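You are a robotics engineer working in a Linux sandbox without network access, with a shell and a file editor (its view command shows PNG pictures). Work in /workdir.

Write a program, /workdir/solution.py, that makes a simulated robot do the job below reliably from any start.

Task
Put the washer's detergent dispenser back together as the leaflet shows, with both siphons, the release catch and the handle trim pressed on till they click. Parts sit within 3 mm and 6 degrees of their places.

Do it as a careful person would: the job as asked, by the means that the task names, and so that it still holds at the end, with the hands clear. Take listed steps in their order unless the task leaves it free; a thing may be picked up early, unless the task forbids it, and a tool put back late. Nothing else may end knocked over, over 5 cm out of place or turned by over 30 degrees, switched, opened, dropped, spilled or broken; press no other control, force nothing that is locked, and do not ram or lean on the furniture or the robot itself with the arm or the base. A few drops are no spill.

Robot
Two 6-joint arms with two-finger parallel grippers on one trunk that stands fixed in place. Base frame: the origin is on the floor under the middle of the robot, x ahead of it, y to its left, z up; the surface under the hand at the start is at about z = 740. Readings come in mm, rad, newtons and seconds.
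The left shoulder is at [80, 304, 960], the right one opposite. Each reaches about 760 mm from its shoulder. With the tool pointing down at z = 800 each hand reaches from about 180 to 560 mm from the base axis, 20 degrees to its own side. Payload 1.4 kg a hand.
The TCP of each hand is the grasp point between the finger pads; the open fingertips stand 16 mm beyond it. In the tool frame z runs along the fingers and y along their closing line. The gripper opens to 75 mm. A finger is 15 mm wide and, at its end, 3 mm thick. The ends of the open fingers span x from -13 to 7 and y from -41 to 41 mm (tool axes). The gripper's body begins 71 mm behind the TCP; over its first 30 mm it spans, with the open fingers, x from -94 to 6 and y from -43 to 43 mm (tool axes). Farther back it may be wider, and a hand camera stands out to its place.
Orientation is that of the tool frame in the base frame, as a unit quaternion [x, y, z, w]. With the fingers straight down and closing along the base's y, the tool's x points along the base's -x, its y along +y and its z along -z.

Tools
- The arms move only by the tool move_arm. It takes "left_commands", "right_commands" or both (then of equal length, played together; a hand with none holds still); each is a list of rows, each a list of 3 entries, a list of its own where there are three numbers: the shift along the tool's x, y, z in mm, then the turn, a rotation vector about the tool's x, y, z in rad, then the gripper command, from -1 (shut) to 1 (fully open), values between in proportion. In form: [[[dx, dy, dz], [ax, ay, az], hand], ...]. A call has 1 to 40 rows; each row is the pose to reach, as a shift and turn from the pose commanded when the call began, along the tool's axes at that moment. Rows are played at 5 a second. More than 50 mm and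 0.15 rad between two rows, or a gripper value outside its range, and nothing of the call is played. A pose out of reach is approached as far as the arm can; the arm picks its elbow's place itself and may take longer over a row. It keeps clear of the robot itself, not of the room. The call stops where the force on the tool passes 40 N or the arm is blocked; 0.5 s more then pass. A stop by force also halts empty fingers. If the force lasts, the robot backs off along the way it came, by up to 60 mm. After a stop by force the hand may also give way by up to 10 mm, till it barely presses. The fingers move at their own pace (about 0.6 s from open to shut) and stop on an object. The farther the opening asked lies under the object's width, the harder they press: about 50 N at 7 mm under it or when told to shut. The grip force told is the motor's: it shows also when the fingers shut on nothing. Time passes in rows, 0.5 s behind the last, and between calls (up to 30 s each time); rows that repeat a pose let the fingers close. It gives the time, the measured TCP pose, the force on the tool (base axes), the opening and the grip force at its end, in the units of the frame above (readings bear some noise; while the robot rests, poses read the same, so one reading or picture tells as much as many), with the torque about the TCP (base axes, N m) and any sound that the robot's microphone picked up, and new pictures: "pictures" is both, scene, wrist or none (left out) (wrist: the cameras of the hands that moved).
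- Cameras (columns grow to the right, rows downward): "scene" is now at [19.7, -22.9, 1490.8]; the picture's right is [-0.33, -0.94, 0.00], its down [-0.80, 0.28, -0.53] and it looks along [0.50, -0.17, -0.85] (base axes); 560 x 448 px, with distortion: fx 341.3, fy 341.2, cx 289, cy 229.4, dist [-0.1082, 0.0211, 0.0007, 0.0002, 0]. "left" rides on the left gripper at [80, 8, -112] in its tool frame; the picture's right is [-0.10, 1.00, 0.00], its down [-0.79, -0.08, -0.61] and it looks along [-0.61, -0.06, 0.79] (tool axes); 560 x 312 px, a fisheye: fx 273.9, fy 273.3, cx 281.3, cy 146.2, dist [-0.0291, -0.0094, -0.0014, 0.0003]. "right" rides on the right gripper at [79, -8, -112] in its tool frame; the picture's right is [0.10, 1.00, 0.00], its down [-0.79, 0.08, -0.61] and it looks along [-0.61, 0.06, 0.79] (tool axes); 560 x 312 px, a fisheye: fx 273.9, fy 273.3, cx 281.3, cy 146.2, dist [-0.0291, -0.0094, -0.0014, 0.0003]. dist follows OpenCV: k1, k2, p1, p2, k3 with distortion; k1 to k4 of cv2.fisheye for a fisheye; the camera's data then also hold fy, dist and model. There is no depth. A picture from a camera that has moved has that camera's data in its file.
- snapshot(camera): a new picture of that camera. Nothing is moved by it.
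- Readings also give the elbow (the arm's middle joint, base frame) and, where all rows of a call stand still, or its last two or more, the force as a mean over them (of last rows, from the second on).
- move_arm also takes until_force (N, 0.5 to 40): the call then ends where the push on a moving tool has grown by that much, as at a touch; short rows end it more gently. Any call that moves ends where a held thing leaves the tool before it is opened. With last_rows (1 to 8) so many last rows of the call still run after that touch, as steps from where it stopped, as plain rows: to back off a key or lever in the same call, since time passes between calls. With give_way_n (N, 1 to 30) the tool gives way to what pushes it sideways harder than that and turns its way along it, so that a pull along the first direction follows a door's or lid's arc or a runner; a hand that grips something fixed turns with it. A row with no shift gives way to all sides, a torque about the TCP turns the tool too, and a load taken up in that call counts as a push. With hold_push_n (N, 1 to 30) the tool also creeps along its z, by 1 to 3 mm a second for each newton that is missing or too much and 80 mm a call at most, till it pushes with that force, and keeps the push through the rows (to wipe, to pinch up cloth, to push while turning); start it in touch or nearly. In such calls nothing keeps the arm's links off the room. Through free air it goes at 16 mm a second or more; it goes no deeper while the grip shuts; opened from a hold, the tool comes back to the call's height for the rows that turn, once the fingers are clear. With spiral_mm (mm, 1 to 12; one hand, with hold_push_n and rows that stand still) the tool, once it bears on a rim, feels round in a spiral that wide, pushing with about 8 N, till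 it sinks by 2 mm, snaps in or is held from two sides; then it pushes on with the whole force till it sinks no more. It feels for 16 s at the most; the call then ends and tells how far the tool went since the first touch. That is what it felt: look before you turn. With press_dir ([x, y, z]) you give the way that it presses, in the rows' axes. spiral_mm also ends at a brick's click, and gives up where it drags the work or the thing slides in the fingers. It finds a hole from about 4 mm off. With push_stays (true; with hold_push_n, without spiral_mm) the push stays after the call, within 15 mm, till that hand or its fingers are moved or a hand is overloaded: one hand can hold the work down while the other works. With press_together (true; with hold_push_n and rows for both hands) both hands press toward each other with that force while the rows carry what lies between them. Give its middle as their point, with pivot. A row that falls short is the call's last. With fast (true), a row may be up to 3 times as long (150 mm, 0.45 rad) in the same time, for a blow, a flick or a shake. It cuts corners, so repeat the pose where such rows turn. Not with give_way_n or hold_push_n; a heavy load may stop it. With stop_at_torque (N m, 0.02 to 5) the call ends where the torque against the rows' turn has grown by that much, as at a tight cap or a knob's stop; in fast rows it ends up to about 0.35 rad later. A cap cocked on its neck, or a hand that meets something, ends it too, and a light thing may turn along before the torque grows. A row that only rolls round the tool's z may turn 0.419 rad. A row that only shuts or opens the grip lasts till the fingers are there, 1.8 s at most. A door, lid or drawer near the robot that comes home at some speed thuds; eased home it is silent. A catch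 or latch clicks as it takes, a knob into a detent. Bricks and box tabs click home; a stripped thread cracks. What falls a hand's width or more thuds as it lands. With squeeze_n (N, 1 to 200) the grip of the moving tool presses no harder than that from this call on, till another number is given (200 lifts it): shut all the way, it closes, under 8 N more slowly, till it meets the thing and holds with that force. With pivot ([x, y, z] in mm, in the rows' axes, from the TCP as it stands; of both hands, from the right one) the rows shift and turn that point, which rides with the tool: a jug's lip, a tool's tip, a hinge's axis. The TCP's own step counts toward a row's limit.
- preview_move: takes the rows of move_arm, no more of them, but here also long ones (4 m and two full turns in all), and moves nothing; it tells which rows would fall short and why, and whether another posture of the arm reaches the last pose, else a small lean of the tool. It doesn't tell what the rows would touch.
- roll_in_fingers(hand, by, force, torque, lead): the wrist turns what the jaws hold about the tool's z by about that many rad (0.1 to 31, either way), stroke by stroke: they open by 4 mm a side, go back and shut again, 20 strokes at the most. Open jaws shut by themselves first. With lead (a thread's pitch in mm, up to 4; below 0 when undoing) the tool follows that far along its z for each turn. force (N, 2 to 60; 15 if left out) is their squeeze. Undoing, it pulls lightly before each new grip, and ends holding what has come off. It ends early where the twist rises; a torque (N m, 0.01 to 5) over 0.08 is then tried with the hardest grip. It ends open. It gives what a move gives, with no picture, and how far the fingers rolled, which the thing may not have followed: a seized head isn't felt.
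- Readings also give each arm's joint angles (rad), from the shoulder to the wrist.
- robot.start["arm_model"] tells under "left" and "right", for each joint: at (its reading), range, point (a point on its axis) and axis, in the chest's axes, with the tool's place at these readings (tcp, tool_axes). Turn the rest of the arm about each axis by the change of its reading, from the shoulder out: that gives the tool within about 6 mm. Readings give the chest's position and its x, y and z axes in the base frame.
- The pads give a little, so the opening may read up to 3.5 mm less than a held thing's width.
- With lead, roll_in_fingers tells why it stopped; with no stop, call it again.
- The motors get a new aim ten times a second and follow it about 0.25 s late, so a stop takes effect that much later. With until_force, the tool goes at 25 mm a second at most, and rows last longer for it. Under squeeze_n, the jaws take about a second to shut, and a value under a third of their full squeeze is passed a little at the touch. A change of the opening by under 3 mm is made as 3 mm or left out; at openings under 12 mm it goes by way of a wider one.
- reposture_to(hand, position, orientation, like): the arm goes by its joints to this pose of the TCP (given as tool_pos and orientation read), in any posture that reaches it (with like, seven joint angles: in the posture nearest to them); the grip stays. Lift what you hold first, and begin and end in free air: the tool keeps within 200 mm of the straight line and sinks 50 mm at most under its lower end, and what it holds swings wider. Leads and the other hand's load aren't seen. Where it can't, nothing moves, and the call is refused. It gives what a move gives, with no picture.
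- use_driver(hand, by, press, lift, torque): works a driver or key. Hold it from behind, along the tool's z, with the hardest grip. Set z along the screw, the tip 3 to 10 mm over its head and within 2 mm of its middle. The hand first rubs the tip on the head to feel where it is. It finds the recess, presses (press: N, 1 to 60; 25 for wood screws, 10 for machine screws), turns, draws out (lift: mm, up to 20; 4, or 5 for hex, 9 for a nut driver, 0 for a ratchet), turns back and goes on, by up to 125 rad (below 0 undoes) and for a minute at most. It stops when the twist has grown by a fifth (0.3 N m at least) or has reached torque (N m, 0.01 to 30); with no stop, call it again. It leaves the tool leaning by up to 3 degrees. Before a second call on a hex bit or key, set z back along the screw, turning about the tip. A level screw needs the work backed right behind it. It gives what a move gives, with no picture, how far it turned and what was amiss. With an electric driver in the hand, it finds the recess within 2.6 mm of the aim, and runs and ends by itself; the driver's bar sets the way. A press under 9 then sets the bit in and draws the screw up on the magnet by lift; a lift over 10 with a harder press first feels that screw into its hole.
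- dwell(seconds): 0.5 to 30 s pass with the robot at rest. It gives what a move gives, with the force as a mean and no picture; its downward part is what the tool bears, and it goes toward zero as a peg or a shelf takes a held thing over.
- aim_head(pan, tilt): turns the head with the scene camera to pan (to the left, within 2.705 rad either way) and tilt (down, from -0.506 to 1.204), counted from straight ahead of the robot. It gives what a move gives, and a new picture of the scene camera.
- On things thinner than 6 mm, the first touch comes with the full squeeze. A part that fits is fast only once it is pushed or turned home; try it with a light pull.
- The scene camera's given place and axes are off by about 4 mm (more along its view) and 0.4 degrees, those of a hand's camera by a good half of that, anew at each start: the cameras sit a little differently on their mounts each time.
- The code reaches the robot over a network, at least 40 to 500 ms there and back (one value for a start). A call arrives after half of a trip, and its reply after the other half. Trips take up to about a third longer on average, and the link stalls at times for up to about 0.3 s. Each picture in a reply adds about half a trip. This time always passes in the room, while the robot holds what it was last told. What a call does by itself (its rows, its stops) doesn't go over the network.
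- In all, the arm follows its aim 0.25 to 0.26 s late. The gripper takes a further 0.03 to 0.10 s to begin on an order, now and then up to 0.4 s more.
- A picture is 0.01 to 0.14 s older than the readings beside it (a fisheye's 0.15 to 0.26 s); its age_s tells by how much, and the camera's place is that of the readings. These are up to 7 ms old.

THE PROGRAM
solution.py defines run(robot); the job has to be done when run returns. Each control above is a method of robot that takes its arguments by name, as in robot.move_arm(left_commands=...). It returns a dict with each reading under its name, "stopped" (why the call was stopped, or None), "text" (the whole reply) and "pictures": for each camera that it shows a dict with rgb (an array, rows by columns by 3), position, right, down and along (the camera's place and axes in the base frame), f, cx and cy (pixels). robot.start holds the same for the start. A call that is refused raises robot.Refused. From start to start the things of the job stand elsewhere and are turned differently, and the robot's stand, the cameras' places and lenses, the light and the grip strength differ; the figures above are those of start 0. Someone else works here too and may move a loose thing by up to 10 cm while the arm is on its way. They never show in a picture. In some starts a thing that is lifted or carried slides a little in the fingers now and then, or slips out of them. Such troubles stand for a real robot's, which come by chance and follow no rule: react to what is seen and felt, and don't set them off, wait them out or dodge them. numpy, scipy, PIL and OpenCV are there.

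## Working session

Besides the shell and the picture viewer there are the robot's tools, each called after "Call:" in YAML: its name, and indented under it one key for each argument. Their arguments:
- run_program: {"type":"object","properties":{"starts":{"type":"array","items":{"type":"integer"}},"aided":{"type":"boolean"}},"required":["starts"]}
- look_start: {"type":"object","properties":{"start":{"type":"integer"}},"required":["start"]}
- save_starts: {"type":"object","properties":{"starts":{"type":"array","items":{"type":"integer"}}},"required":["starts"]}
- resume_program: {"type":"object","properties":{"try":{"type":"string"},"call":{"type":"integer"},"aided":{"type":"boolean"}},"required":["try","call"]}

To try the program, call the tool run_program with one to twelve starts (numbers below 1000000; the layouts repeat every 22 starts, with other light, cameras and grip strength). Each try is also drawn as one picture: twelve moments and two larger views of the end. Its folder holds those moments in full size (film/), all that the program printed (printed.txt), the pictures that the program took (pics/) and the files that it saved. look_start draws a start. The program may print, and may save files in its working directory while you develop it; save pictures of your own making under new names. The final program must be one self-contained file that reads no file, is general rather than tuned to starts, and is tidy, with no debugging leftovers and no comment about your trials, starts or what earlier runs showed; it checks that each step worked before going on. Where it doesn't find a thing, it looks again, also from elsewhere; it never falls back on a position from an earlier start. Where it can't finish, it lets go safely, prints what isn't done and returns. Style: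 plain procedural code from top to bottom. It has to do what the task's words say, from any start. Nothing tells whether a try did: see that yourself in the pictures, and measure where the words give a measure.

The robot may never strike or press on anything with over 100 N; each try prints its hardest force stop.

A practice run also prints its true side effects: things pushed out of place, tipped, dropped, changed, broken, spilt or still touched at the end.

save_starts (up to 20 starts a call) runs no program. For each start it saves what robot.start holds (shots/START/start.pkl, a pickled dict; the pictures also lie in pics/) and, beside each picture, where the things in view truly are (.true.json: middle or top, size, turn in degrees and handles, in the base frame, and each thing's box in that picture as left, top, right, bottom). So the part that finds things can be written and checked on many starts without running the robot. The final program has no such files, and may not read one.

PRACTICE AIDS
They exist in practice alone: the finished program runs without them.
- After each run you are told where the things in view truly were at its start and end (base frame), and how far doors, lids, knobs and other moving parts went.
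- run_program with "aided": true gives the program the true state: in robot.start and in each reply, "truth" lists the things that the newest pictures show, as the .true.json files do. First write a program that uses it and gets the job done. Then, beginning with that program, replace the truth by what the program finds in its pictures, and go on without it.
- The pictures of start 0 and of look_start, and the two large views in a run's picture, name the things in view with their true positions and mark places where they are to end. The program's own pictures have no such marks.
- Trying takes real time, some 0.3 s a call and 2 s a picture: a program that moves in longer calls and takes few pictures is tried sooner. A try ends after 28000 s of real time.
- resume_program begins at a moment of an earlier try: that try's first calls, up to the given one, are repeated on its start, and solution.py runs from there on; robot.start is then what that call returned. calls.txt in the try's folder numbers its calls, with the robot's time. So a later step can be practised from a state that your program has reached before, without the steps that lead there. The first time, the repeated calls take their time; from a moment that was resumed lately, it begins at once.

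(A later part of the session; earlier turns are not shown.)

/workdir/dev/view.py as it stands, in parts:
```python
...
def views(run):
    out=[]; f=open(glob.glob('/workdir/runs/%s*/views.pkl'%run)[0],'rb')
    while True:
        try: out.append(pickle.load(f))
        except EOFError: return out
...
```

```bash
cd /workdir && sed -n 1,290p src/p8*.py
```

```text
# ---------------------------------------------------------------- getting about

def bulk_of(hand):
    """Points all round the hand and what it holds, in the tool's frame."""
    state = hands[hand]
    load = [apply(state['held'], footprint(state['load']))] if state['load'] else []
    return np.concatenate([finger_points(max(state['opening'], state['width'])), BODY_POINTS] + load)


def raised(hand, T, lift):
    """A pose about that much higher, drawn in and leaned as far as the arm needs."""
    if lift <= 0:
        return T
    q = joints_for(hand, shifted(T, Z * lift))[0]
    q += max(0, 0.6 - q[2]) * np.array([0, -0.5, 1, -0.5, 0, 0])
    return tool_for(hand, np.clip(q, JOINT_LOW + 0.08, JOINT_HIGH - 0.08))


def route(hand, start, end, lowest):
    """The lowest way between two poses that clears everything, and by how much it does."""
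    points, load = bulk_of(hand), hands[hand]['load']
    top, best = obstacles(all_but(load, *(seated if load == 'dispenser' else ())))[1], (-np.inf, [])
    for level in np.arange(lowest, 220, 32):
        first, last = (raised(hand, T, TABLE_Z + level - apply(true_pose_at(hand, T), points)[:, 2].min()) for T in (start, end))
        across = arc(hand, first, last)
        clear = headroom(apply(np.array([true_pose_at(hand, T) for T in across]), points), top).min()
        if clear > best[0]:
            best = clear, (arc(hand, start, first) if first is not start else []) + across + (arc(hand, last, end) if last is not end else [])
        if clear > 25:
            break
    return best


def park_pose(hand):
    return pose((190, 440 * SIDE[hand], 1000), DOWN)


def has_lost(hand):
    """Whether the thing that the hand took up has left its fingers."""
    state = hands[hand]
    return bool(state['load']) and state['width'] < max(1.0, state['gripped'] - 4)


def go_to(robot, hand, end, pictures='none'):
    """Takes the hand through the free air to a pose as its motors read it, higher up if it is held up on the way."""
    state = hands[hand]
    for lowest in (35, 130):
        start = state['aim']
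        clear, path = route(hand, start, end, lowest)
        for swing in (0, -0.5, 0.5) if clear < 15 else ():
            via = turned(pose(arm_base(hand) + (270, 0, 0), DOWN), Z * swing, arm_base(hand))
            there, back = route(hand, start, via, lowest), route(hand, via, end, lowest)
            if min(there[0], back[0]) > clear + 5:
                clear, path = min(there[0], back[0]), there[1] + back[1]
        LOG('tight route', clear) if clear < 15 else None  # DEV
        reply = play(robot, hand, path + [end] * 2, pictures)
        if not state['short'] or has_lost(hand) or np.linalg.norm((state['read'] - end)[:3, 3]) < 25:
            break
    return reply


def park(robot, hand):
    if np.linalg.norm((hands[hand]['aim'] - park_pose(hand))[:3, 3]) > 15:
        go_to(robot, hand, park_pose(hand))


def travel(robot, hand, target):
    """Takes the tool to a true pose in free air, with the other arm out of the way; gives the view from there."""
    park(robot, OTHER[hand])
    return hand_view(robot, hand, go_to(robot, hand, shifted(reading_for(hand, target), Z * 4), 'wrist'))


def step_to(robot, hand, target, pace=10.0):
    return hand_view(robot, hand, slide(robot, hand, target, pace, 'wrist'))


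def come_again(robot, hand, end):
    """Backs off and comes down to a commanded pose always the same way, so that the joints' friction cancels out."""
    aim = hands[hand]['aim']
    aside = unit(np.cross(Z, end[:3, 3] - arm_base(hand)))
    clear = shifted(aim, Z * max(0, end[2, 3] + 3 - aim[2, 3]))
    top, halfway = shifted(end, Z * 13 - 3 * aside * np.sign(aside @ places['dispenser'][:3, 1])), shifted(end, Z * 6)
    path = line(aim, clear, 10) + line(clear, top, 10) + [top] + line(top, halfway, 4) + line(halfway, end, 4) + [end]
    return hand_view(robot, hand, play(robot, hand, path, 'wrist'))


# ---------------------------------------------------------------- looking closely

looked_along = {}  # the lines of sight that were tried on a thing since it was last moved


def viewpoints(hand, target, distance, unseen=()):
    """Tool poses from which the hand's camera has a point in sight, with their lines of sight and a cost."""
    camera = hands[hand]['camera']
    ray = camera[:3, :3] @ (0, -np.sin(12 * DEG), np.cos(12 * DEG))
    swing = turn(Z * np.arctan2(*(target - arm_base(hand))[1::-1]))
    R = np.array([swing @ turn(-Y * lean * DEG) @ turn(X * side * DEG) @ DOWN @ turn(Z * roll * DEG)
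                  for lean in (-15, 0, 15, 30, 45) for side in (-20, 0, 20) for roll in (-90, -45, 0, 45, 90)])
    far = np.repeat(distance + np.array([0, 40, 90, 150, 230]), len(R))
    R = np.tile(R, (5, 1, 1))
    sight = R @ ray
    T = pose(target - sight * far[:, None] - R @ camera[:3, 3], R)
    clear = headroom(apply(T, np.concatenate([finger_points(75), BODY_POINTS])), obstacles(places)[1]) > 28
    hidden = headroom(target - sight[:, None] * np.arange(10, 160, 4)[:, None], obstacles(all_but(*unseen))[0]) < 5
    cost = arm_cost(hand, T, 0) + far / 150 + 2 * hidden + 1.5 * (1 + sight[:, 2])
    usable = clear & np.isfinite(cost)
    return T[usable], sight[usable], cost[usable]


def look_from(robot, hand, T):
    hands[hand]['opening'] = 75.0
    view = travel(robot, hand, T)
    see_landmarks(view)
    return view


def calibrate(robot, hand):
    """Looks at the dispenser and the slotted rest from several postures to learn the errors of the arm's joints."""
    visited = []
    while hands[hand]['looks'] < 5 and len(visited) < 7:
        name = 'rest' if len(visited) in (2, 3) and 'rest' in places else 'dispenser'
        poses, _, cost = viewpoints(hand, middle_of(name), 220, [name, *PARTS])
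        if not len(poses):
            visited.append(np.full(6, 9.0))
            continue
        joints = joints_for(hand, poses)[0]
        novelty = np.min([np.linalg.norm((joints - q) * (2, 2, 1, 1, 1.5, 0.7), axis=1) for q in visited], 0) if visited else 0
        k = np.argmin(cost - 1.5 * np.minimum(novelty, 1.3))
        visited.append(joints[k])
        view = look_from(robot, hand, poses[k])
        LOG('calib', hand, name, hands[hand]['looks'], places[name][:3, 3], hands[hand]['drift'][:6] / DEG, hands[hand]['drift'][6:])  # DEV
        SHOW(view, 'calib')  # DEV


def mouth_shows(view, name):
    """Whether the end of a siphon that faces the camera is the hollow one; gives that and the end's height in the siphon."""
    T = inv(view['pose']) @ places[name]
    end = 35.0 * (inv(T)[2, 3] > 17.5)
    spots = [(r * np.cos(a), r * np.sin(a), end) for a in np.arange(16) * np.pi / 8 for r in (1, 2.5, 3.5, 4.5, 5.2)]
    dark, middling, bright = np.percentile(sample(view['colour'].sum(2), project(view, apply(T, spots))), (8, 50, 92))
    LOG('mouth', name, end, '%.2f' % ((bright - dark) / middling))  # DEV
    return bright - dark > 0.6 * middling, end


def is_over_dispenser(name):
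    x, y, _ = apply(inv(places['dispenser']), middle_of(name)) if name in PARTS and 'dispenser' in places else np.full(3, np.inf)
    return abs(x) < 78 and -112 < y < 95


def recognise(view, name):
    """Finds a loose thing near its known place, however it lies; gives how well it fits and its pose."""
    if is_over_dispenser(name):
        fit = see(view, name, 10, (-8, 0, 8), 3)
        if fit > 0.62:
            return fit, places[name]
    fit, T = locate(view, name, [middle_of(name)], 25, [places[name][2, :3]])
    if fit < 0.85:
        spots = [middle_of(name)] + [spot for spot in likely_spots(view, name)[:3] if np.linalg.norm(spot - middle_of(name)) < 160]
        other = locate(view, name, spots[:1 if fit > 0.7 else 4], 30, RESTS[name])
        fit, T = other if other[0] > fit + 0.08 else (fit, T)
    return fit, T


def inspect(robot, name, rounds=3):
    """Has a close look at how a loose thing lies; gives whether it was there."""
    hand = min(hands, key=lambda hand: np.linalg.norm(middle_of(name) - arm_base(hand)))
    calibrate(robot, hand)
    poses, sight, cost = viewpoints(hand, middle_of(name), 150 if SHAPE[name]['size'].max() < 150 else 215, [name])
    along = np.abs(sight @ places[name][:3, 2 if name in SIPHONS else 1])
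    if name in SIPHONS or name in PLATES:
        cost += 6 * np.clip(0.6 - along, 0, 1)
    elif name == 'front panel' and places[name][2, 2] > 0.9:
        cost += 6 * np.clip(along - 0.2, 0, 1)  # to see on which side its hooks are
    for _ in range(min(2, len(poses))):
        k = np.argmin(cost + 1.5 * sum(sight @ earlier > 0.85 for earlier in looked_along.setdefault(name, [])))
        looked_along[name].append(sight[k])
        view, before = look_from(robot, hand, poses[k]), places[name]
        fit, T = recognise(view, name)
        LOG('inspect', name, hand, '%.2f' % fit, apply(T, SHAPE[name]['middle']), T[2, :3])  # DEV
        if fit < 0.62:
            SHOW(view, 'unseen')  # DEV
            continue
        place(name, T)
        SHOW(view, 'inspect')  # DEV
        if name == 'dispenser':
            see(view, name, 8, (0,), 2)
        if is_over_dispenser(name):
            return True
        if name in SIPHONS:
            hollow, end = mouth_shows(view, name)
            if hollow != (end == 0):
                place(name, T @ pose((0, 0, 35), turn(X * np.pi)))
        settle(name)
        moved = np.linalg.norm(middle_of(name) - apply(before, SHAPE[name]['middle']))
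        if rounds > 1 and (moved > 35 or abs(T[:3, 2] @ before[:3, 2]) < 0.87):
            looked_along[name].clear()
            return inspect(robot, name, rounds - 1)
        for other in all_but(name, 'leaflet', 'dispenser', 'rest', *seated):
            if np.linalg.norm(middle_of(other) - middle_of(name)) < 60 + SHAPE[other]['size'].max() / 2:
                see(view, other, 14, (-5, 0, 5), 2, 0.7)
                settle(other)
        return True
    return False


def survey(robot, names):
    """Looks over the table for things, with the head's camera first and then with those of the hands."""
    for hand in hands:
        park(robot, hand)
    for name in names + list(seated) * ('dispenser' in names):
        places.pop(name, None)
    for pan in (0, 0.45, -0.45):
        if any(name not in places for name in names):
            view = make_view(robot.aim_head(pan=pan, tilt=0.98)['pictures']['scene'])
            see_table(view)
            see_room(view, [name for name in names if name not in places])
            SHOW(view, 'survey')  # DEV
    for x, y in ((330, -200), (560, -200), (450, -480), (330, 200), (560, 200), (450, 450)):
        hand, missing = 'left' if y > 0 else 'right', [name for name in names if name not in places and name != 'leaflet']
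        poses, _, cost = viewpoints(hand, np.array((x, y, TABLE_Z)), 300) if missing and not hands[hand]['load'] else ((), (), ())
        if len(poses):
            view = look_from(robot, hand, poses[cost.argmin()])
            see_room(view, missing)
            SHOW(view, 'sweep')  # DEV


def find(robot, name):
    """Finds out how a loose thing lies now; gives whether it was found."""
    found = False
    for attempt in range(4):
        if attempt or name not in places:
            survey(robot, [name])
        if name not in places:
            if not ruled_out:
                break
            ruled_out.clear()
        elif inspect(robot, name):
            found = True
            break
        elif attempt:
            ruled_out.append(middle_of(name))
    ruled_out.clear()
    return found


# ---------------------------------------------------------------- handling

def pick(robot, move):
    """Takes a thing up as planned, steering by the hand's camera; gives whether it is in the hand."""
    hand, name = move['hand'], move['name']
    state, anchor = hands[hand], places[name]
    calibrate(robot, hand)
    state['opening'], back = move['opening'], unit(Z - (anchor @ move['pick'])[:3, 2])
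    view = travel(robot, hand, shifted(anchor @ move['pick'], back * 45))
    see_landmarks(view)
    for k in range(5):
        last = places[name]
        place(name, anchor)
        fit = see(view, name, 12 if k == 0 else 8, (-6, 0, 6) if k == 0 else (0,), 1, 0.4)
        if fit <= 0.4:
            place(name, last)
        target = places[name] @ move['pick']
        LOG('  pick %.2f' % fit, fmt(inv(tool(hand)) @ target), 'anchor', (places[name] - anchor)[:3, 3])  # DEV
        SHOW(view, 'pick')  # DEV
        if fit < (0.45, 0.2, 0, 0, 0)[k]:
            slide(robot, hand, shifted(tool(hand), Z * 30))
            return False
        off = (target - tool(hand))[:3, 3]
        if k == 4 or (k > 1 and np.linalg.norm(off[:2]) < 1.8 and abs(off[2]) < 1.2):
            break
        view = step_to(robot, hand, shifted(target, back * 18 * (k == 0))) if k < 2 else come_again(robot, hand, lag(hand) @ target)
    if np.ptp(apply(places[name], SHAPE[name]['corners'])[:, 2]) < 8:
        touch_down(robot, hand, 3)
    set_jaws(robot, hand, 0)
    looked_along.pop(name, None)
    seen = inv(tool(hand)) @ places[name]
    axes = turn(aligning((seen @ move['held'])[:3, 1], Y)) @ seen[:3, :3]
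    grip = pose(apply(seen, move['point']) * (1, 0, 1) - axes @ move['point'], axes)
    state.update(load=name, grip=grip, held=grip, gripped=state['width'], origin=places[name])
    LOG('  shut', state['width'], fmt(grip @ move['held']))  # DEV
    landmarks.pop('rest' if name in PLATES else name, None)
    if abs(state['width'] - move['width']) < 3.5 and not has_lost(hand):
        view = step_to(robot, hand, shifted(tool(hand), Z * (PARTS[name][1] + 15 if is_over_dispenser(name) else 40)))
        if not has_lost(hand):
            fit = see_load(view, just_taken=True)
            LOG('  lifted %.2f' % fit, state['width'], fmt(state['held'] @ move['held']))  # DEV
            SHOW(view, 'lifted')  # DEV
            return True
        place(name, state['origin'])
    let_go(robot, hand, move['opening'] - state['width'])
```

```bash
cd /workdir && sed -n 291,530p src/p8*.py; cat src/p9*.py
```

```text
    return False


def let_go(robot, hand, gap):
    """Opens the fingers by a gap and draws the hand straight up; gives the view from there."""
    state = hands[hand]
    set_jaws(robot, hand, min(state['width'] + gap + 1.5, 75))
    state['load'] = None
    return step_to(robot, hand, shifted(tool(hand), Z * 45))


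def put_down(robot, hand, goal, gap):
    """Stands the held thing on the table at a pose."""
    state = hands[hand]
    name = state['load']
    if not has_lost(hand):
        view = travel(robot, hand, shifted(goal, Z * 30) @ inv(state['held']))
    if not has_lost(hand):
        fit = see_load(view)
        LOG('  over spot %.2f' % fit, state['width'], fmt(state['held'] @ inv(state['grip'])))  # DEV
        SHOW(view, 'over')  # DEV
        slide(robot, hand, shifted(goal, Z * 16) @ inv(state['held']))
        slide(robot, hand, shifted(goal, Z * 4) @ inv(state['held']), 4)
        touch_down(robot, hand, 6)
        LOG('  down', fmt(inv(goal) @ tool(hand) @ state['held']))  # DEV
        place(name, tool(hand) @ state['held'])
        level = state['read'][2, 3]
        lower(robot, hand, -4)
        # A thin plate stays upright best when it is let go just clear of the table.
        for _ in range(4 * (name in PLATES)):
            if state['read'][2, 3] < level + 1.5:
                lower(robot, hand, -2)
    LOG('LOST', name, state['width']) if has_lost(hand) else None  # DEV
    view = let_go(robot, hand, gap)
    SHOW(view, 'put')  # DEV
    settle(name)


# ---------------------------------------------------------------- fitting

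OFFSET_STEP = 0.25
OFFSETS = (np.moveaxis(np.indices((73, 73)), 0, -1) - 36) * OFFSET_STEP


def off_seat(hand, seat):
    """How far the held part is from its seat, along the dispenser's axes."""
    return (inv(places['dispenser']) @ tool(hand) @ hands[hand]['held'] - seat)[:3, 3]


def tool_over(hand, seat, offset):
    return places['dispenser'] @ shifted(seat, offset) @ inv(hands[hand]['held'])


def finger_room(hand, seat):
    """How far the fingers stay above everything when the part is home as it sits in the hand now."""
    state, T = hands[hand], tool_over(hand, seat, (0, 0, 0))
    clear = headroom(apply(T, finger_points(state['width'] + 3)), heights(all_but(state['load'])))
    LOG('    finger room', clear, arm_cost(hand, T, 0)) if clear < 0 else None  # DEV
    return clear if np.isfinite(arm_cost(hand, T, 0)) else -np.inf


def see_dispenser(view, reach):
    """Measures the dispenser, and by its panel once that is on, as the trim goes there; gives whether it is in its place."""
    fit = see(view, 'dispenser', reach, (-3, 0, 3) if reach > 4 else (0,), 2)
    if fit <= 0.5 and reach < 14:
        fit = see(view, 'dispenser', 14, (-4, 0, 4), 2)
    if 'front panel' in seated and see(view, 'front panel', 6, (0,), 1, 0.65) > 0.65:
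        place('dispenser', places['front panel'] @ inv(seated['front panel']))
        fit += 0.3
    view['fit'] = fit  # DEV
    return fit > 0.5


def see_both(view, seat, reach=4.0):
    """Measures the held part and the dispenser; gives whether both are still there."""
    hand = view['hand']
    if has_lost(hand):
        return False
    found = see_dispenser(view, reach)
    fit = see_load(view, off_seat(hand, seat)[2] > PARTS[hands[hand]['load']][1] - 4)
    LOG('  ins %.2f %.2f' % (view['fit'], fit), off_seat(hand, seat), to_step(inv(places['dispenser'] @ seat) @ tool(hand) @ hands[hand]['held'])[3:] / DEG, 'hand', hands[hand]['width'], fmt(hands[hand]['held'] @ inv(hands[hand]['grip'])))  # DEV
    SHOW(view, 'ins')  # DEV
    return found


def likeliest_spot(landings, sunk, error, sight, play):
    """Where the guide most likely is, given where the part came down so far and where it sank.

    Pictures err mostly along the line of sight, so an error in the guide's height also tells of one sideways.
    """
    away = OFFSETS - 0.7 * np.clip(error, -4, 4) * sight[:2] / max(sight[2], 60)
    along, across = away @ unit(sight[:2]), away @ unit(np.cross(Z, sight)[:2])
    odds = sum(share / (a * b) * np.exp(-0.5 * ((along / a) ** 2 + (across / b) ** 2)) for share, a, b in ((0.8, 1.9, 1.0), (0.2, 3.5, 2.5)))
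    for landing, sank in zip(landings, sunk):
        slips_in = 0.01 + 0.92 / (1 + np.exp(5 * (np.linalg.norm((OFFSETS - landing[:2]) / play, axis=-1) - 1)))
        odds = odds * (slips_in if sank else 1 - slips_in)
    odds = cv2.GaussianBlur(odds, (0, 0), sigmaX=0.7 * play[1] / OFFSET_STEP, sigmaY=0.7 * play[0] / OFFSET_STEP)
    return OFFSETS[np.unravel_index(odds.argmax(), odds.shape)]


def seek(robot, hand, seat, view):
    """Taps the part lightly on its guide, spot by spot, till it sinks onto it; gives whether it did."""
    state = hands[hand]
    _, entry, play = PARTS[state['load']]
    landings, spot, level, tries, drop = [], np.zeros(2), entry - 2.0, 0, 0.55 * min(entry, 8)
    while len(landings) < 30:
        if not see_both(view, seat) or finger_room(hand, seat) < -3 - 0.3 * entry:
            break
        hover, trim, tries = off_seat(hand, seat), lag(hand), tries + 1
        if tries > 3 or (np.linalg.norm(hover[:2] - spot) < 0.3 + 0.4 * tries + 0.6 * bool(landings) and hover[2] < max(level, entry) + 8):
            lower(robot, hand, hover[2] - level + 5)
            if level - 5.5 < off_seat(hand, seat)[2] < level - 1 + 3 * (not landings):
                lower(robot, hand, 4)
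            landed = off_seat(hand, seat)
            LOG('  tap', spot, landed, 'level %.1f' % level)  # DEV
            if landed[2] < level - drop:
                return True
            landings.append((hover + landed) / 2 * (1, 1, 0) + Z * landed[2])
            tops = np.array(landings)[:, 2]
            top = np.median(tops[tops > tops.max() - 2.5])
            sight = (inv(places['dispenser']) @ view['pose'])[:3, 3] - seat[:3, 3] - Z * entry
            level, tries = max(top, entry - 2 - len(landings)), 0
            spot = likeliest_spot(landings, tops < level - drop, (top - entry) * (top > entry - 3.5), sight, play)
        view = come_again(robot, hand, trim @ tool_over(hand, seat, (*spot, max(level, entry) + 5)))
    return False


def press(robot, hand, most, travel_left):
    """Presses straight down, harder and harder and with a little sway, till it clicks or gives way; then eases off."""
    state = hands[hand]
    start, first, aside = state['aim'], state['read'][:3, 3], np.zeros(3)
    for k, newtons in enumerate(np.arange(5, most + 6, 2.5)):
        if heard['click']:
            break
        sway = 1.5 * np.array([np.cos(2.4 * k), np.sin(2.4 * k), 0])
        felt = bear(robot, hand, aside + sway - Z * newtons)
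        aside += 0.5 * (felt + sway) * (1, 1, 0)
        moved = state['read'][:3, 3] - first
        LOG('  press %.0f' % newtons, felt, moved, heard['click'])  # DEV
        if state['short'] or felt[2] > most or -moved[2] > travel_left + 0.25 * newtons or np.linalg.norm(moved[:2]) > 8:
            break
    if not state['short']:
        eased = shifted(start, state['read'][:3, 3] - first)
        play(robot, hand, line(state['aim'], eased, 8) + [eased] * 2)


def insert(robot, hand, seat):
    """Brings the held part down its guide in the dispenser; gives whether it got there."""
    name, entry = hands[hand]['load'], PARTS[hands[hand]['load']][1]
    standoff = -Y * 6 * (name == 'front panel')
    for attempt in range(2):
        view = travel(robot, hand, tool_over(hand, seat, standoff + Z * (entry + 25)))
        see_landmarks(view)
        if see_both(view, seat, 14):
            break
        if has_lost(hand) or attempt:
            return False
        survey(robot, ['dispenser'])
        if 'dispenser' not in places or finger_room(hand, seat) == -np.inf:
            return False
    landmarks.pop('dispenser', None)
    heard['click'] = False
    if seek(robot, hand, seat, step_to(robot, hand, tool_over(hand, seat, standoff + Z * (entry + 5)))):
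        slide(robot, hand, shifted(tool(hand), -places['dispenser'][:3, 2] * off_seat(hand, seat)[2]), 4)
        touch_down(robot, hand, 4)
        if off_seat(hand, seat)[2] > 4.5 and finger_room(hand, seat) > 0:
            press(robot, hand, 8, off_seat(hand, seat)[2])
            touch_down(robot, hand, 3)
        see_both(hand_view(robot, hand, {}), seat)
        off = off_seat(hand, seat)
        if not has_lost(hand) and off[2] < max(5, 0.5 * entry) and np.linalg.norm(off[:2]) < 6:
            lower(robot, hand, -5)
            return True
    slide(robot, hand, shifted(tool(hand), Z * max(10, entry + 20 - off_seat(hand, seat)[2])), 6)
    return False


def press_on_top(robot, hand, name, seat):
    """Presses a part that sits on its guide home with the shut fingertips."""
    set_jaws(robot, hand, 0)
    axes, view = tool(hand)[:3, :3], hand_view(robot, hand, {})
    tip = axes @ (1.5 - np.clip(40 * axes[2, 0], -4, 4), 0, 16)
    for height in (20, 8, 8):
        see_dispenser(view, 6)
        target = pose(apply(places['dispenser'] @ seat, Z * (SHAPE[name]['size'][2] + height)) - tip, axes)
        view = come_again(robot, hand, lag(hand) @ target)
    SHOW(view, 'top')  # DEV
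    touch_down(robot, hand, 6)
    press(robot, hand, 33, 3)
    lower(robot, hand, -5)
    return step_to(robot, hand, shifted(tool(hand), Z * 50))


def see_on_seat(view, name, seat):
    """Looks for a part on its seat, then above it and askew; gives how well it fits and whether it is home."""
    home = places['dispenser'] @ seat
    set_screens(view, name)
    frame = pose(apply(home, SHAPE[name]['middle']))
    T, fit, _ = best_fit(view, name, [home], frame, 5, (1.7, 1.7, 1), (0.4, 0.4, 5))
    for lift in np.arange(3, PARTS[name][1] + 4, 6) if fit < 0.75 else ():
        other, better, _ = best_fit(view, name, [shifted(home, Z * lift)], frame, 8, (3, 3, 3), (4, 4, 6))
        if better > max(fit + 0.2, 0.6):
            T, fit = other, better - 0.1
    place(name, T)
    off = to_step(inv(home) @ T)
    LOG('  home? %s %.2f' % (name, fit), fmt(to_pose(off)))  # DEV
    SHOW(view, 'home')  # DEV
    return fit, np.linalg.norm(off[:2]) < 5.5 and off[2] < 3.5 and np.linalg.norm(off[3:]) < 6 * DEG


def sits_home(robot, hand, view, name, seat):
    """Whether the part is seen on its seat, in this view or else in others; its place is noted as it is seen."""
    poses, sight, cost = viewpoints(hand, apply(places['dispenser'] @ seat, SHAPE[name]['middle']), 170, [name, 'dispenser'])
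    for attempt in range(3):
        fit, home = see_on_seat(view, name, seat) if see_dispenser(view, 8) else (0, False)
        if (home and fit > 0.55 - 0.1 * attempt) or (attempt and fit > 0.6) or attempt == 2 or not len(poses):
            return home and fit > 0.3
        k = cost.argmin()
        cost += 2 * (sight @ sight[k] > 0.85)
        view = look_from(robot, hand, poses[k])


def make_fast(robot, hand, seat, gap):
    """Lets go of the part in its guide and sees to it that it is home; gives whether it is."""
    name = hands[hand]['load']
    place(name, places['dispenser'] @ seat)
    view = let_go(robot, hand, gap)
    if name not in CLICKING:
        return sits_home(robot, hand, view, name, seat)
    for _ in range(3):
        if not heard['click']:
            view = press_on_top(robot, hand, name, seat)
    if see_dispenser(view, 8):
        see_on_seat(view, name, seat)
    return heard['click']


# ---------------------------------------------------------------- the job

THINGS = ['leaflet', 'dispenser', 'front panel', 'rest', 'gel flap', 'bleach baffle', 'softener cover', 'release catch',
          'blue siphon', 'green siphon', 'handle trim']


def carry_out(robot, move):
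    """Picks a thing up and puts it down or in, as planned."""
    globals()['MOVE'] = move  # DEV
    hand, name = move['hand'], move['name']
    if not pick(robot, move):
        return
    if not move['home']:
        put_down(robot, hand, move['goal'], move['gap'])
    elif not insert(robot, hand, move['goal']):
        LOG('PUT BACK', name)  # DEV
        put_down(robot, hand, *plan_laying_by(hand))
    elif make_fast(robot, hand, move['goal'], move['gap']):
        seated[name] = move['goal']
        place('dispenser', places['dispenser'])
        LOG('SEATED', name, 'clicked', heard['click'], 't=%.0f' % NOW[0])  # DEV


def move_aside(robot, name, cells_wanted, body):
    move = plan_part(name, body, cells_wanted) if find(robot, name) else None
    if move:
        carry_out(robot, move)
    return move is not None


def arrange_dispenser(robot, worth):
    """Stands the dispenser where the hands can best work on it, if that is worth so much; gives whether anything was moved."""
    moved = False
    for _ in range(8):
        move = plan_dispenser(worth) if 'dispenser' in places else None
        if move is None:
            break
        site = ground_under(apply(move['goal'], DISPENSER_GROUND))
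        in_way = [name for name in in_the_way(site) if not is_over_dispenser(name)]
        if not in_way:
            carry_out(robot, move)
            find(robot, 'dispenser')
            worth = max(worth, 1.5)
        elif not move_aside(robot, in_way[0], site, move['goal']):
            break
        moved = True
    return moved


def fit_part(robot, name):
    """Brings a part home, making room first where it has to; gives whether it is home."""
    for _ in range(12):
        if name in seated or not find(robot, name) or not ('dispenser' in places or find(robot, 'dispenser')):
            break
        move = plan_part(name, places['dispenser'])
        if move:
            carry_out(robot, move)
            continue
        needed = room_to_take_plates()
        in_way = [other for other in in_the_way(needed) if other not in PLATES] if name in PLATES else []
        if not (move_aside(robot, in_way[0], needed, places['dispenser']) if in_way else arrange_dispenser(robot, 5)):
            break
    return name in seated


def check_all(robot):
    """Looks whether the cover and the plates have stayed on their seats; those that haven't count as loose again."""
    hand = min(hands, key=lambda hand: np.linalg.norm(middle_of('dispenser') - arm_base(hand)))
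    poses, _, cost = viewpoints(hand, middle_of('dispenser'), 215, ['dispenser', *PARTS])
    for name in [name for name in seated if name in HUES and name not in CLICKING and len(poses)]:
        if not sits_home(robot, hand, look_from(robot, hand, poses[cost.argmin()]), name, seated[name]):
            del seated[name]


def run(robot):
    wake(robot)
    survey(robot, THINGS)
    if 'dispenser' in places:
        arrange_dispenser(robot, 0)
    if 'dispenser' in places and all(fit_part(robot, name) for name in PARTS):
        check_all(robot)
        for name in PARTS:
            fit_part(robot, name)
    for hand in hands:
        park(robot, hand)
    undone = [name for name in PARTS if name not in seated]
    print('Not fitted: ' + ', '.join(undone) if undone else 'The dispenser is together.')
    LOG('t=%.0f' % NOW[0], '\n' + '.' * 2500)  # DEV
```

```bash
cd /workdir && cat dev/log.py dev/sum.py dev/build.sh dev/ed.py; ls runs | tail -15; ls runs/028_start220; python dev/sum.py 028
```

```text
import pickle,time
np.set_printoptions(precision=1,suppress=True,linewidth=170)
def LOG(*a): print(*a,flush=True)
def fmt(T): e=to_step(T); return '%s%s'%(e[:3].round(1),(e[3:]/DEG).round(1))
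def lean_of(T): return np.degrees(np.arccos(np.clip(-T[2,2],-1,1)))*(1 if T[2,0]<=0 else -1)
def describe(m):
    if m is None: return 'NO MOVE'
    n=m['name']; a=places[n]@m['pick']; g=(places['dispenser']@m['goal'] if m['home'] else m['goal']); b=g@m['held']
    return '%s w%d+%d lean %d->%d skew %d roll %d->%d m %.2f %.2f to %s up %s yaw %d gap %d'%(m['hand'],m['width'],m['opening']-m['width'],lean_of(a),lean_of(b),np.degrees(np.linalg.norm(to_step(inv(m['pick'])@m['held'])[3:])),
        joints_for(m['hand'],a)[0][5]/DEG,joints_for(m['hand'],b)[0][5]/DEG,joints_for(m['hand'],a)[1],joints_for(m['hand'],b)[1],'SEAT' if m['home'] else g[:2,3].round(),g[2,:3].round(),np.degrees(np.arctan2(g[1,1],g[0,1])),m['gap'])
SHOTS=[]; TRUTH=[]; NOW=[0]
def SAID(hand,r):
    keep=[l for l in r['text'].split('\n') if l and not l.startswith(('left_','right_','chest','head pan','time:','left joints','right joints','Picture','picture'))]
    t=' | '.join(keep).replace('the force on the tool changed by as much as was asked; the commanded pose now lies on the row\'s line, as far along as the tool got','touch')
    if r['stopped'] or 'click' in t or 'heard' in t or 'reach' in t: print('   >>',t[:260],np.array(r[hand+'_force']),'t=%.0f'%r['time'],flush=True)
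    NOW[0]=r['time']
    with open('calls.pkl','ab') as f: pickle.dump(dict(hand=hand,time=r['time'],aim=globals().get('SENT'),read=hands[hand]['read'],force=r[hand+'_force'],torque=r[hand+'_ft_torque'],width=hands[hand]['width'],load=hands[hand]['load']),f)
    if r.get('truth'): TRUTH[:]=r['truth']
def SHOW(view,tag):
    import zlib,copy
    d={k:v for k,v in view.items() if k not in('maps','log','colour','screens','gripper')}
    d.update(tag=tag,places=places,truth=TRUTH,hands=hands,seated=seated,landmarks=landmarks,doubt=doubt,time=NOW[0],room=zlib.compress(pickle.dumps(room),1),move=globals().get('MOVE'))
    with open('views.pkl','ab') as f: pickle.dump(d,f)
    print('#%d'%len(SHOTS),end=' '); SHOTS.append(tag)
def restore(robot):
    import zlib,base64
    d=pickle.loads(zlib.decompress(base64.b64decode(STATE)))
    places.update(d['places']); seated.update(d['seated'])
    for h in hands: hands[h].update(d['hands'][h])
    landmarks.update(d['landmarks']); doubt[:]=d['doubt']; room.update(pickle.loads(zlib.decompress(d['room'])))
    note(robot.start); return d.get('move')
"""sum.py RUN : one line per start"""
import sys,glob,re
for d in sorted(glob.glob('/workdir/runs/%s_*'%sys.argv[1]),key=lambda d:int(d.split('start')[-1])):
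    s=int(d.split('start')[-1]); out=[]; taps=0; top=0; F=0
    for l in open(d+'/printed.txt',errors='replace'):
        l=re.sub(r'^(#\d+ )+','',l).strip()
        if l.startswith('tap'): taps+=1
        if l.startswith('press'):
            m=re.search(r'\[(.*?)\]',l); F=float(m.group(1).split()[2])
        if l.startswith('SEATED'): out.append('%s:%d%s'%(l.split()[1][:2]+l.split()[2][0],taps,'@%.0f'%F if 'True' in l else '')); taps=0; F=0
        elif l.startswith('PUT BACK'): out.append('BACK(%d)'%taps); taps=0
        elif l.startswith('LOST'): out.append('LOST')
        elif 'NO MOVE' in l: out.append('NOMOVE')
        elif l.startswith('SLID'): out.append('slid')
        elif l.startswith('slid?'):
            a=l.split()
            pass
        elif l.startswith('>>') and 'stopped' in l: out.append('STOP' if 'blocked' not in l else 'blk')
        elif l.startswith('>>') and 'reach' in l: out.append('rch')
        elif l.startswith('>>') and 'heard' in l and 'snap' not in l: out.append(l.split('heard:')[1].split()[0])
        elif l.startswith('tight'): out.append('tight')
        elif l.startswith(('Not fitted','The disp','Traceback','t=')): out.append(l[:28])
    print(s,'L%d'%(s%22),*out)
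#!/bin/bash
# dev build (with logging); "final" strips the DEV lines
cd /workdir
if [ "$1" = final ]; then cat src/p*.py | grep -v '# DEV$' > solution.py; else cat src/p*.py dev/log.py "$@" > solution.py; fi
python -c "import ast;ast.parse(open('solution.py').read())"; python -m pyflakes solution.py 2>/dev/null | head; wc -l solution.py
def sub(f,a,b,n=1):
    f=glob.glob('/workdir/src/%s*'%f)[0]; s=open(f).read(); assert s.count(a)>=1,(f,a); open(f,'w').write(s.replace(a,b) if n==0 else s.replace(a,b,n))
def between(f,a,b,new):
    f=glob.glob('/workdir/src/%s*'%f)[0]; s=open(f).read(); i=s.index(a); j=s.index(b,i) if b else len(s); open(f,'w').write(s[:i]+new+s[j:])
import glob
027_start213
027_start215
027_start216
028_start220
028_start223
028_start227
028_start229
028_start230
028_start231
028_start232
028_start234
028_start236
028_start238
028_start239
028_start241
calls.pkl
calls.txt
film
film.png
pics
printed.txt
solution.py
views.pkl
220 L0 slid bls:1@17 grs:1@18 soc:2 rec:6@18 slid gef:1 blb:1 frp:1 hat:17@18 The dispenser is together. t=1607
223 L3 bls:1@14 grs:1@20 soc:2 rec:1@18 gef:1 blb:1 frp:1 hat:1@16 The dispenser is together. t=947
227 L7 bls:1@14 rch grs:1@11 slid soc:1 rec:2@14 gef:1 blb:1 frp:1 hat:3@12 The dispenser is together. t=1502
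229 L9 bls:1@14 grs:1@13 soc:3 rec:1@16 gef:1 blb:1 frp:1 hat:1@16 The dispenser is together. t=1157
230 L10 slid slid bls:1@15 slid grs:1@16 slid soc:4 rec:2@17 gef:1 blb:1 frp:2 hat:3@19 The dispenser is together. t=970
231 L11 bls:1@14 rch rch grs:1@13 soc:1 STOP BACK(0) LOST rec:3@18 gef:3 blb:1 slid frp:1 hat:2@19 The dispenser is together. t=1151
232 L12 bls:1@17 grs:1@15 soc:5 rec:1@17 gef:1 slid blb:1 STOP BACK(0) LOST rch slid frp:2 hat:1@13 The dispenser is together. t=954
234 L14 Not fitted: blue siphon, gre t=1672
236 L16 bls:1@19 slid grs:1@14 soc:2 rec:1@16 gef:1 slid blb:1 frp:1 hat:6@16 The dispenser is together. t=985
238 L18 STOP LOST bls:1@18 slid grs:1@15 soc:6 rec:3@16 NOMOVE slid gef:1 rch rch blb:1 STOP frp:1 hat:1@19 The dispenser is together. t=1315
239 L19 slid bls:1@14 grs:1@14 soc:6 rec:3@16 gef:1 blb:1 BACK(3) frp:1 slid hat:4@17 The dispenser is together. t=1113
241 L21 bls:1@13 grs:1@11 soc:1 rec:2@16 gef:1 blb:1 frp:1 hat:1@20 The dispenser is together. t=921
```

```bash
cd /workdir && cat tmp/t3.py; python - <<'E'
import pickle
def load(f):
    out=[]
    with open(f,'rb') as fh:
        while True:
            try: out.append(pickle.load(fh))
            except EOFError: break
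    return out
v=load('runs/028_start227/views.pkl')
print(len(v))
for t in v[-1]['truth']: print(t)
E
```

```text
import sys; A=sys.argv; __name__='x'; exec(open('/workdir/dev/view.py').read())
TN={'dispenser':'detergent dispenser','rest':'slotted rest'}
for run in A[1:]:
  V=views(run); print('==',run); last=None
  for i,d in enumerate(V):
    if 'hand' not in d: continue
    v=revive(d); h=v['hand']; n=hands[h]['load']
    if not n: last=None; continue
    tr={t['name']:t for t in d['truth']}
    if TN.get(n,n) not in tr: continue
    e=middle_of(n)-tr[TN.get(n,n)]['centre']
    if v['tag']=='lifted': print('\n%d %s w%.1f'%(i,n[:9],hands[h]['width']),e.round(),end=''); k=0; continue
    k+=1
    if v['tag']=='over': print(' over w%.1f'%hands[h]['width'],e.round(),end='')
    if v['tag']=='ins' and k in(1,2,3) and TN['dispenser'] in tr: print(' rel w%.1f'%hands[h]['width'],(places['dispenser'][:3,:3].T@(e-(middle_of('dispenser')-tr[TN['dispenser']]['centre']))).round(),end='')
  print()
210
{'name': 'detergent dispenser', 'centre': [452.0, 159.0, 768.0], 'size': [156.0, 190.0, 50.0], 'yaw': -27.0, 'tilt': 1, 'foot_top_z': [740.0, 796.0]}
{'name': 'gel flap', 'centre': [433.0, 219.0, 779.0], 'size': [60.0, 4.0, 65.0], 'yaw': 153.0, 'tilt': 1, 'foot_top_z': [746.0, 812.0]}
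{'name': 'bleach baffle', 'centre': [506.0, 145.0, 781.0], 'size': [38.0, 4.0, 65.0], 'yaw': 153.0, 'tilt': 1, 'foot_top_z': [748.0, 814.0]}
{'name': 'softener cover', 'centre': [483.0, 197.0, 801.0], 'size': [49.0, 90.0, 26.0], 'yaw': -27.0, 'tilt': 1, 'foot_top_z': [786.0, 815.0]}
{'name': 'front panel', 'centre': [408.0, 72.0, 780.0], 'size': [190.0, 29.0, 73.0], 'yaw': -27.0, 'tilt': 2, 'foot_top_z': [741.0, 819.0]}
{'name': 'blue siphon', 'centre': [486.0, 200.0, 768.0], 'size': [18.0, 18.0, 35.0], 'yaw': -103.0, 'tilt': 1, 'foot_top_z': [751.0, 786.0]}
{'name': 'green siphon', 'centre': [527.0, 184.0, 769.0], 'size': [18.0, 18.0, 35.0], 'yaw': -154.0, 'tilt': 1, 'foot_top_z': [752.0, 787.0]}
{'name': 'release catch', 'centre': [449.0, 251.0, 794.0], 'size': [30.0, 19.0, 22.0], 'yaw': 158.0, 'tilt': 1, 'foot_top_z': [782.0, 805.0]}
{'name': 'handle trim', 'centre': [404.0, 65.0, 816.0], 'size': [110.0, 16.0, 14.0], 'yaw': -27.0, 'tilt': 2, 'foot_top_z': [808.0, 825.0]}
{'name': 'drying mat', 'centre': [570.0, 100.0, 741.0], 'size': [210.0, 230.0, 3.0], 'yaw': -90.0, 'tilt': 0, 'foot_top_z': [740.0, 743.0]}
{'name': 'slotted rest', 'centre': [562.0, 369.0, 750.0], 'size': [200.0, 130.0, 20.0], 'yaw': -103.0, 'tilt': 0, 'foot_top_z': [740.0, 760.0]}
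{'name': 'leaflet', 'centre': [818.0, 93.0, 873.0], 'size': [420.0, 193.0, 265.0], 'yaw': -91.0, 'tilt': 0, 'foot_top_z': [740.0, 1005.0]}
```

View /workdir/runs/028_start227/film.png

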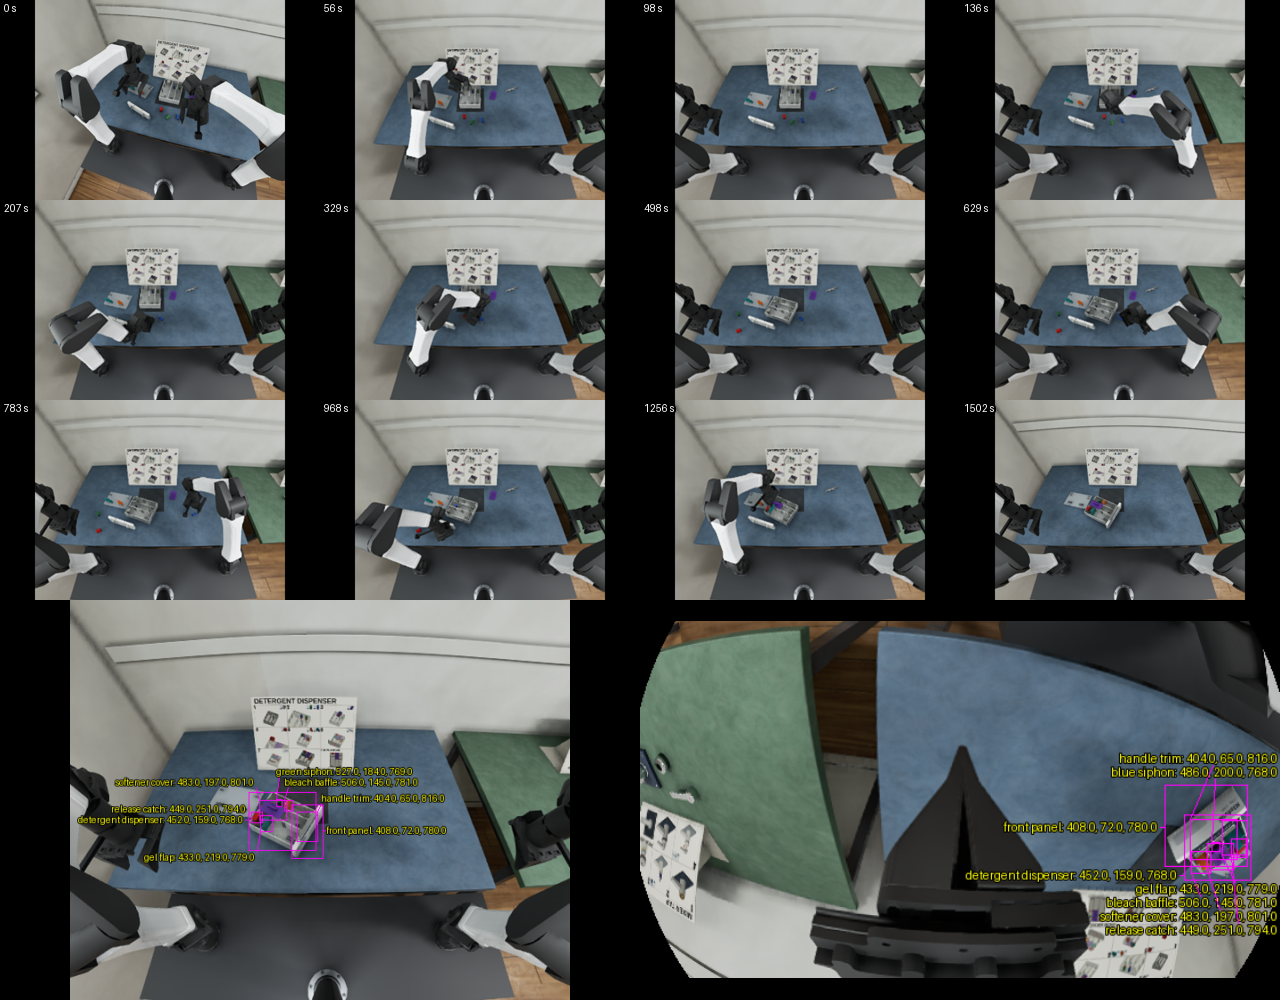

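```bash
cd /workdir && cat > dev/endpose.py <<'E'
"""endpose.py RUN : true end poses in the dispenser's frame from the last aided truth"""
import sys,glob,pickle,numpy as np
def load(f):
    with open(f,'rb') as fh:
        while True:
            try: yield pickle.load(fh)
            except EOFError: break
NOM={'blue siphon':(11,52,0),'green siphon':(55.25,56,0),'softener cover':(11,49,32),'release catch':(-44.25,81.3,26),'gel flap':(-44.25,45,10.5),'bleach baffle':(55.25,12,10.5),'front panel':(0,-97,13),'handle trim':(0,-103.8,49.5)}
def rel(tr):
    D=tr['detergent dispenser']; a=np.radians(D['yaw']); R=np.array([[np.cos(a),np.sin(a),0],[-np.sin(a),np.cos(a),0],[0,0,1]])
    out='D z%d t%d |'%(D['centre'][2],D['tilt'])
    for n,s in NOM.items():
        if n not in tr: out+=' %s ?'%n[:2]; continue
        e=R@(np.array(tr[n]['centre'])-D['centre'])-s; y=(tr[n]['yaw']-D['yaw']+90)%180-90
        out+=' %s %+.0f%+.0f%+.0f'%(n.split()[1][:2],*e)+('' if 'siph' in n else ' y%+d'%y)+(' t%d'%tr[n]['tilt'] if tr[n]['tilt']>D['tilt']+1 else '')+' |'
    return out
if __name__=='__main__':
  for d in sorted(glob.glob('/workdir/runs/%s_*'%sys.argv[1]),key=lambda d:int(d.split('start')[-1])):
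    tr={}
    for v in load(d+'/views.pkl'):
        if v['truth']: tr={t['name']:t for t in v['truth']}
    print(d[-3:],rel(tr))
E
python dev/endpose.py 028
```

```text
220 D z768 t0 | si +1+0+0 | si +0-1+0 | co +0+0+0 y-1 | ca +0-0+0 y+0 | fl +0+1+0 y+0 | ba +0-0+0 y+0 | pa -1-0+0 y+0 | tr -1-1+0 y-1 |
223 D z765 t0 | si -0+0+0 | si +0+0+0 | co -0+0+0 y+0 | ca +0-1+0 y+1 | fl -1+0+0 y+1 | ba -1+1+0 y+0 | pa +1-1+0 y+0 | tr +1-1+0 y+1 |
227 D z768 t1 | si +1-0+0 | si +0+0+1 | co -1-1+1 y+0 | ca -0-1+0 y+5 | fl +0-0+0 y+0 | ba -1+0+2 y+0 | pa +0-0-1 y+0 | tr -0-2-2 y+0 |
229 D z767 t1 | si -0+0+0 | si -1+1+0 | co +0-0+0 y+0 | ca -0-1+1 y+0 | fl -0+0+2 y+0 | ba -1-0+0 y+0 | pa +1-1-2 y+0 | tr +0-1-2 y+0 |
230 D z767 t1 | si -0+0-1 | si -1+0-1 | co -1-1+0 y+0 | ca -1-0+1 y+1 | fl +0-0+2 y+0 | ba -0+1-0 y+0 | pa +1-1-1 y+0 | tr +2-2-0 y+0 |
231 D z765 t0 | si +0-1+0 | si +0-1+0 | co +0+0+0 y+0 | ca -0-1+0 y+1 | fl -0-0+0 y+1 | ba +0+1+0 y+0 | pa +0-1+0 y+0 | tr +1-2+0 y+0 |
232 D z768 t0 | bl ? si +0+0+0 | co +1+1+0 y-1 | ca +1+1+0 y-1 | fl +0+1+0 y-1 | ba +0-0+0 y-1 | pa -0-1+0 y+0 | tr -1-1+0 y+0 |
234 D z768 t0 | si -101+190-19 t89 | si +63+287-19 t89 | co -208+180-47 y+54 | ca -211+245-43 y+68 | fl -17-374+0 y+57 | ba -62-257+0 y+57 | pa +155+57-5 y-80 | tr +77+291-70 y-46 |
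236 D z767 t1 | si -1-0-1 | si -1+1-1 | co +0+0+0 y+1 | ca -0-1+1 y+1 | fl -0-0+2 y+1 | ba +0+1-0 y+0 | pa +0-1-1 y+0 | tr +1-1-0 y+1 |
238 D z767 t1 | si +1+0+1 | si +1+0+1 | co +1-2+1 y-1 | ca +1-1+2 y+0 | fl -0+0+2 y+0 | ba +0-0+2 y+0 | pa -1-0-2 y+0 t3 | tr +0-2-2 y-1 t3 |
239 D z767 t1 | si +0+1+0 | si -0-0+0 | co +1-1+1 y+0 | ca +1+0+2 y+1 | fl +1+1+2 y+0 | ba -0-0+0 y-1 | pa -2-1-1 y+0 | tr -1-1-0 y-1 |
241 D z767 t1 | si +0+1+0 | si -1+1-1 | co -1-1+0 y+0 | ca +1-0+1 y-1 | fl +1+0+2 y+0 | ba +1+0+0 y+0 | pa +1-0-1 y+0 | tr +2-1-2 y-1 |
```

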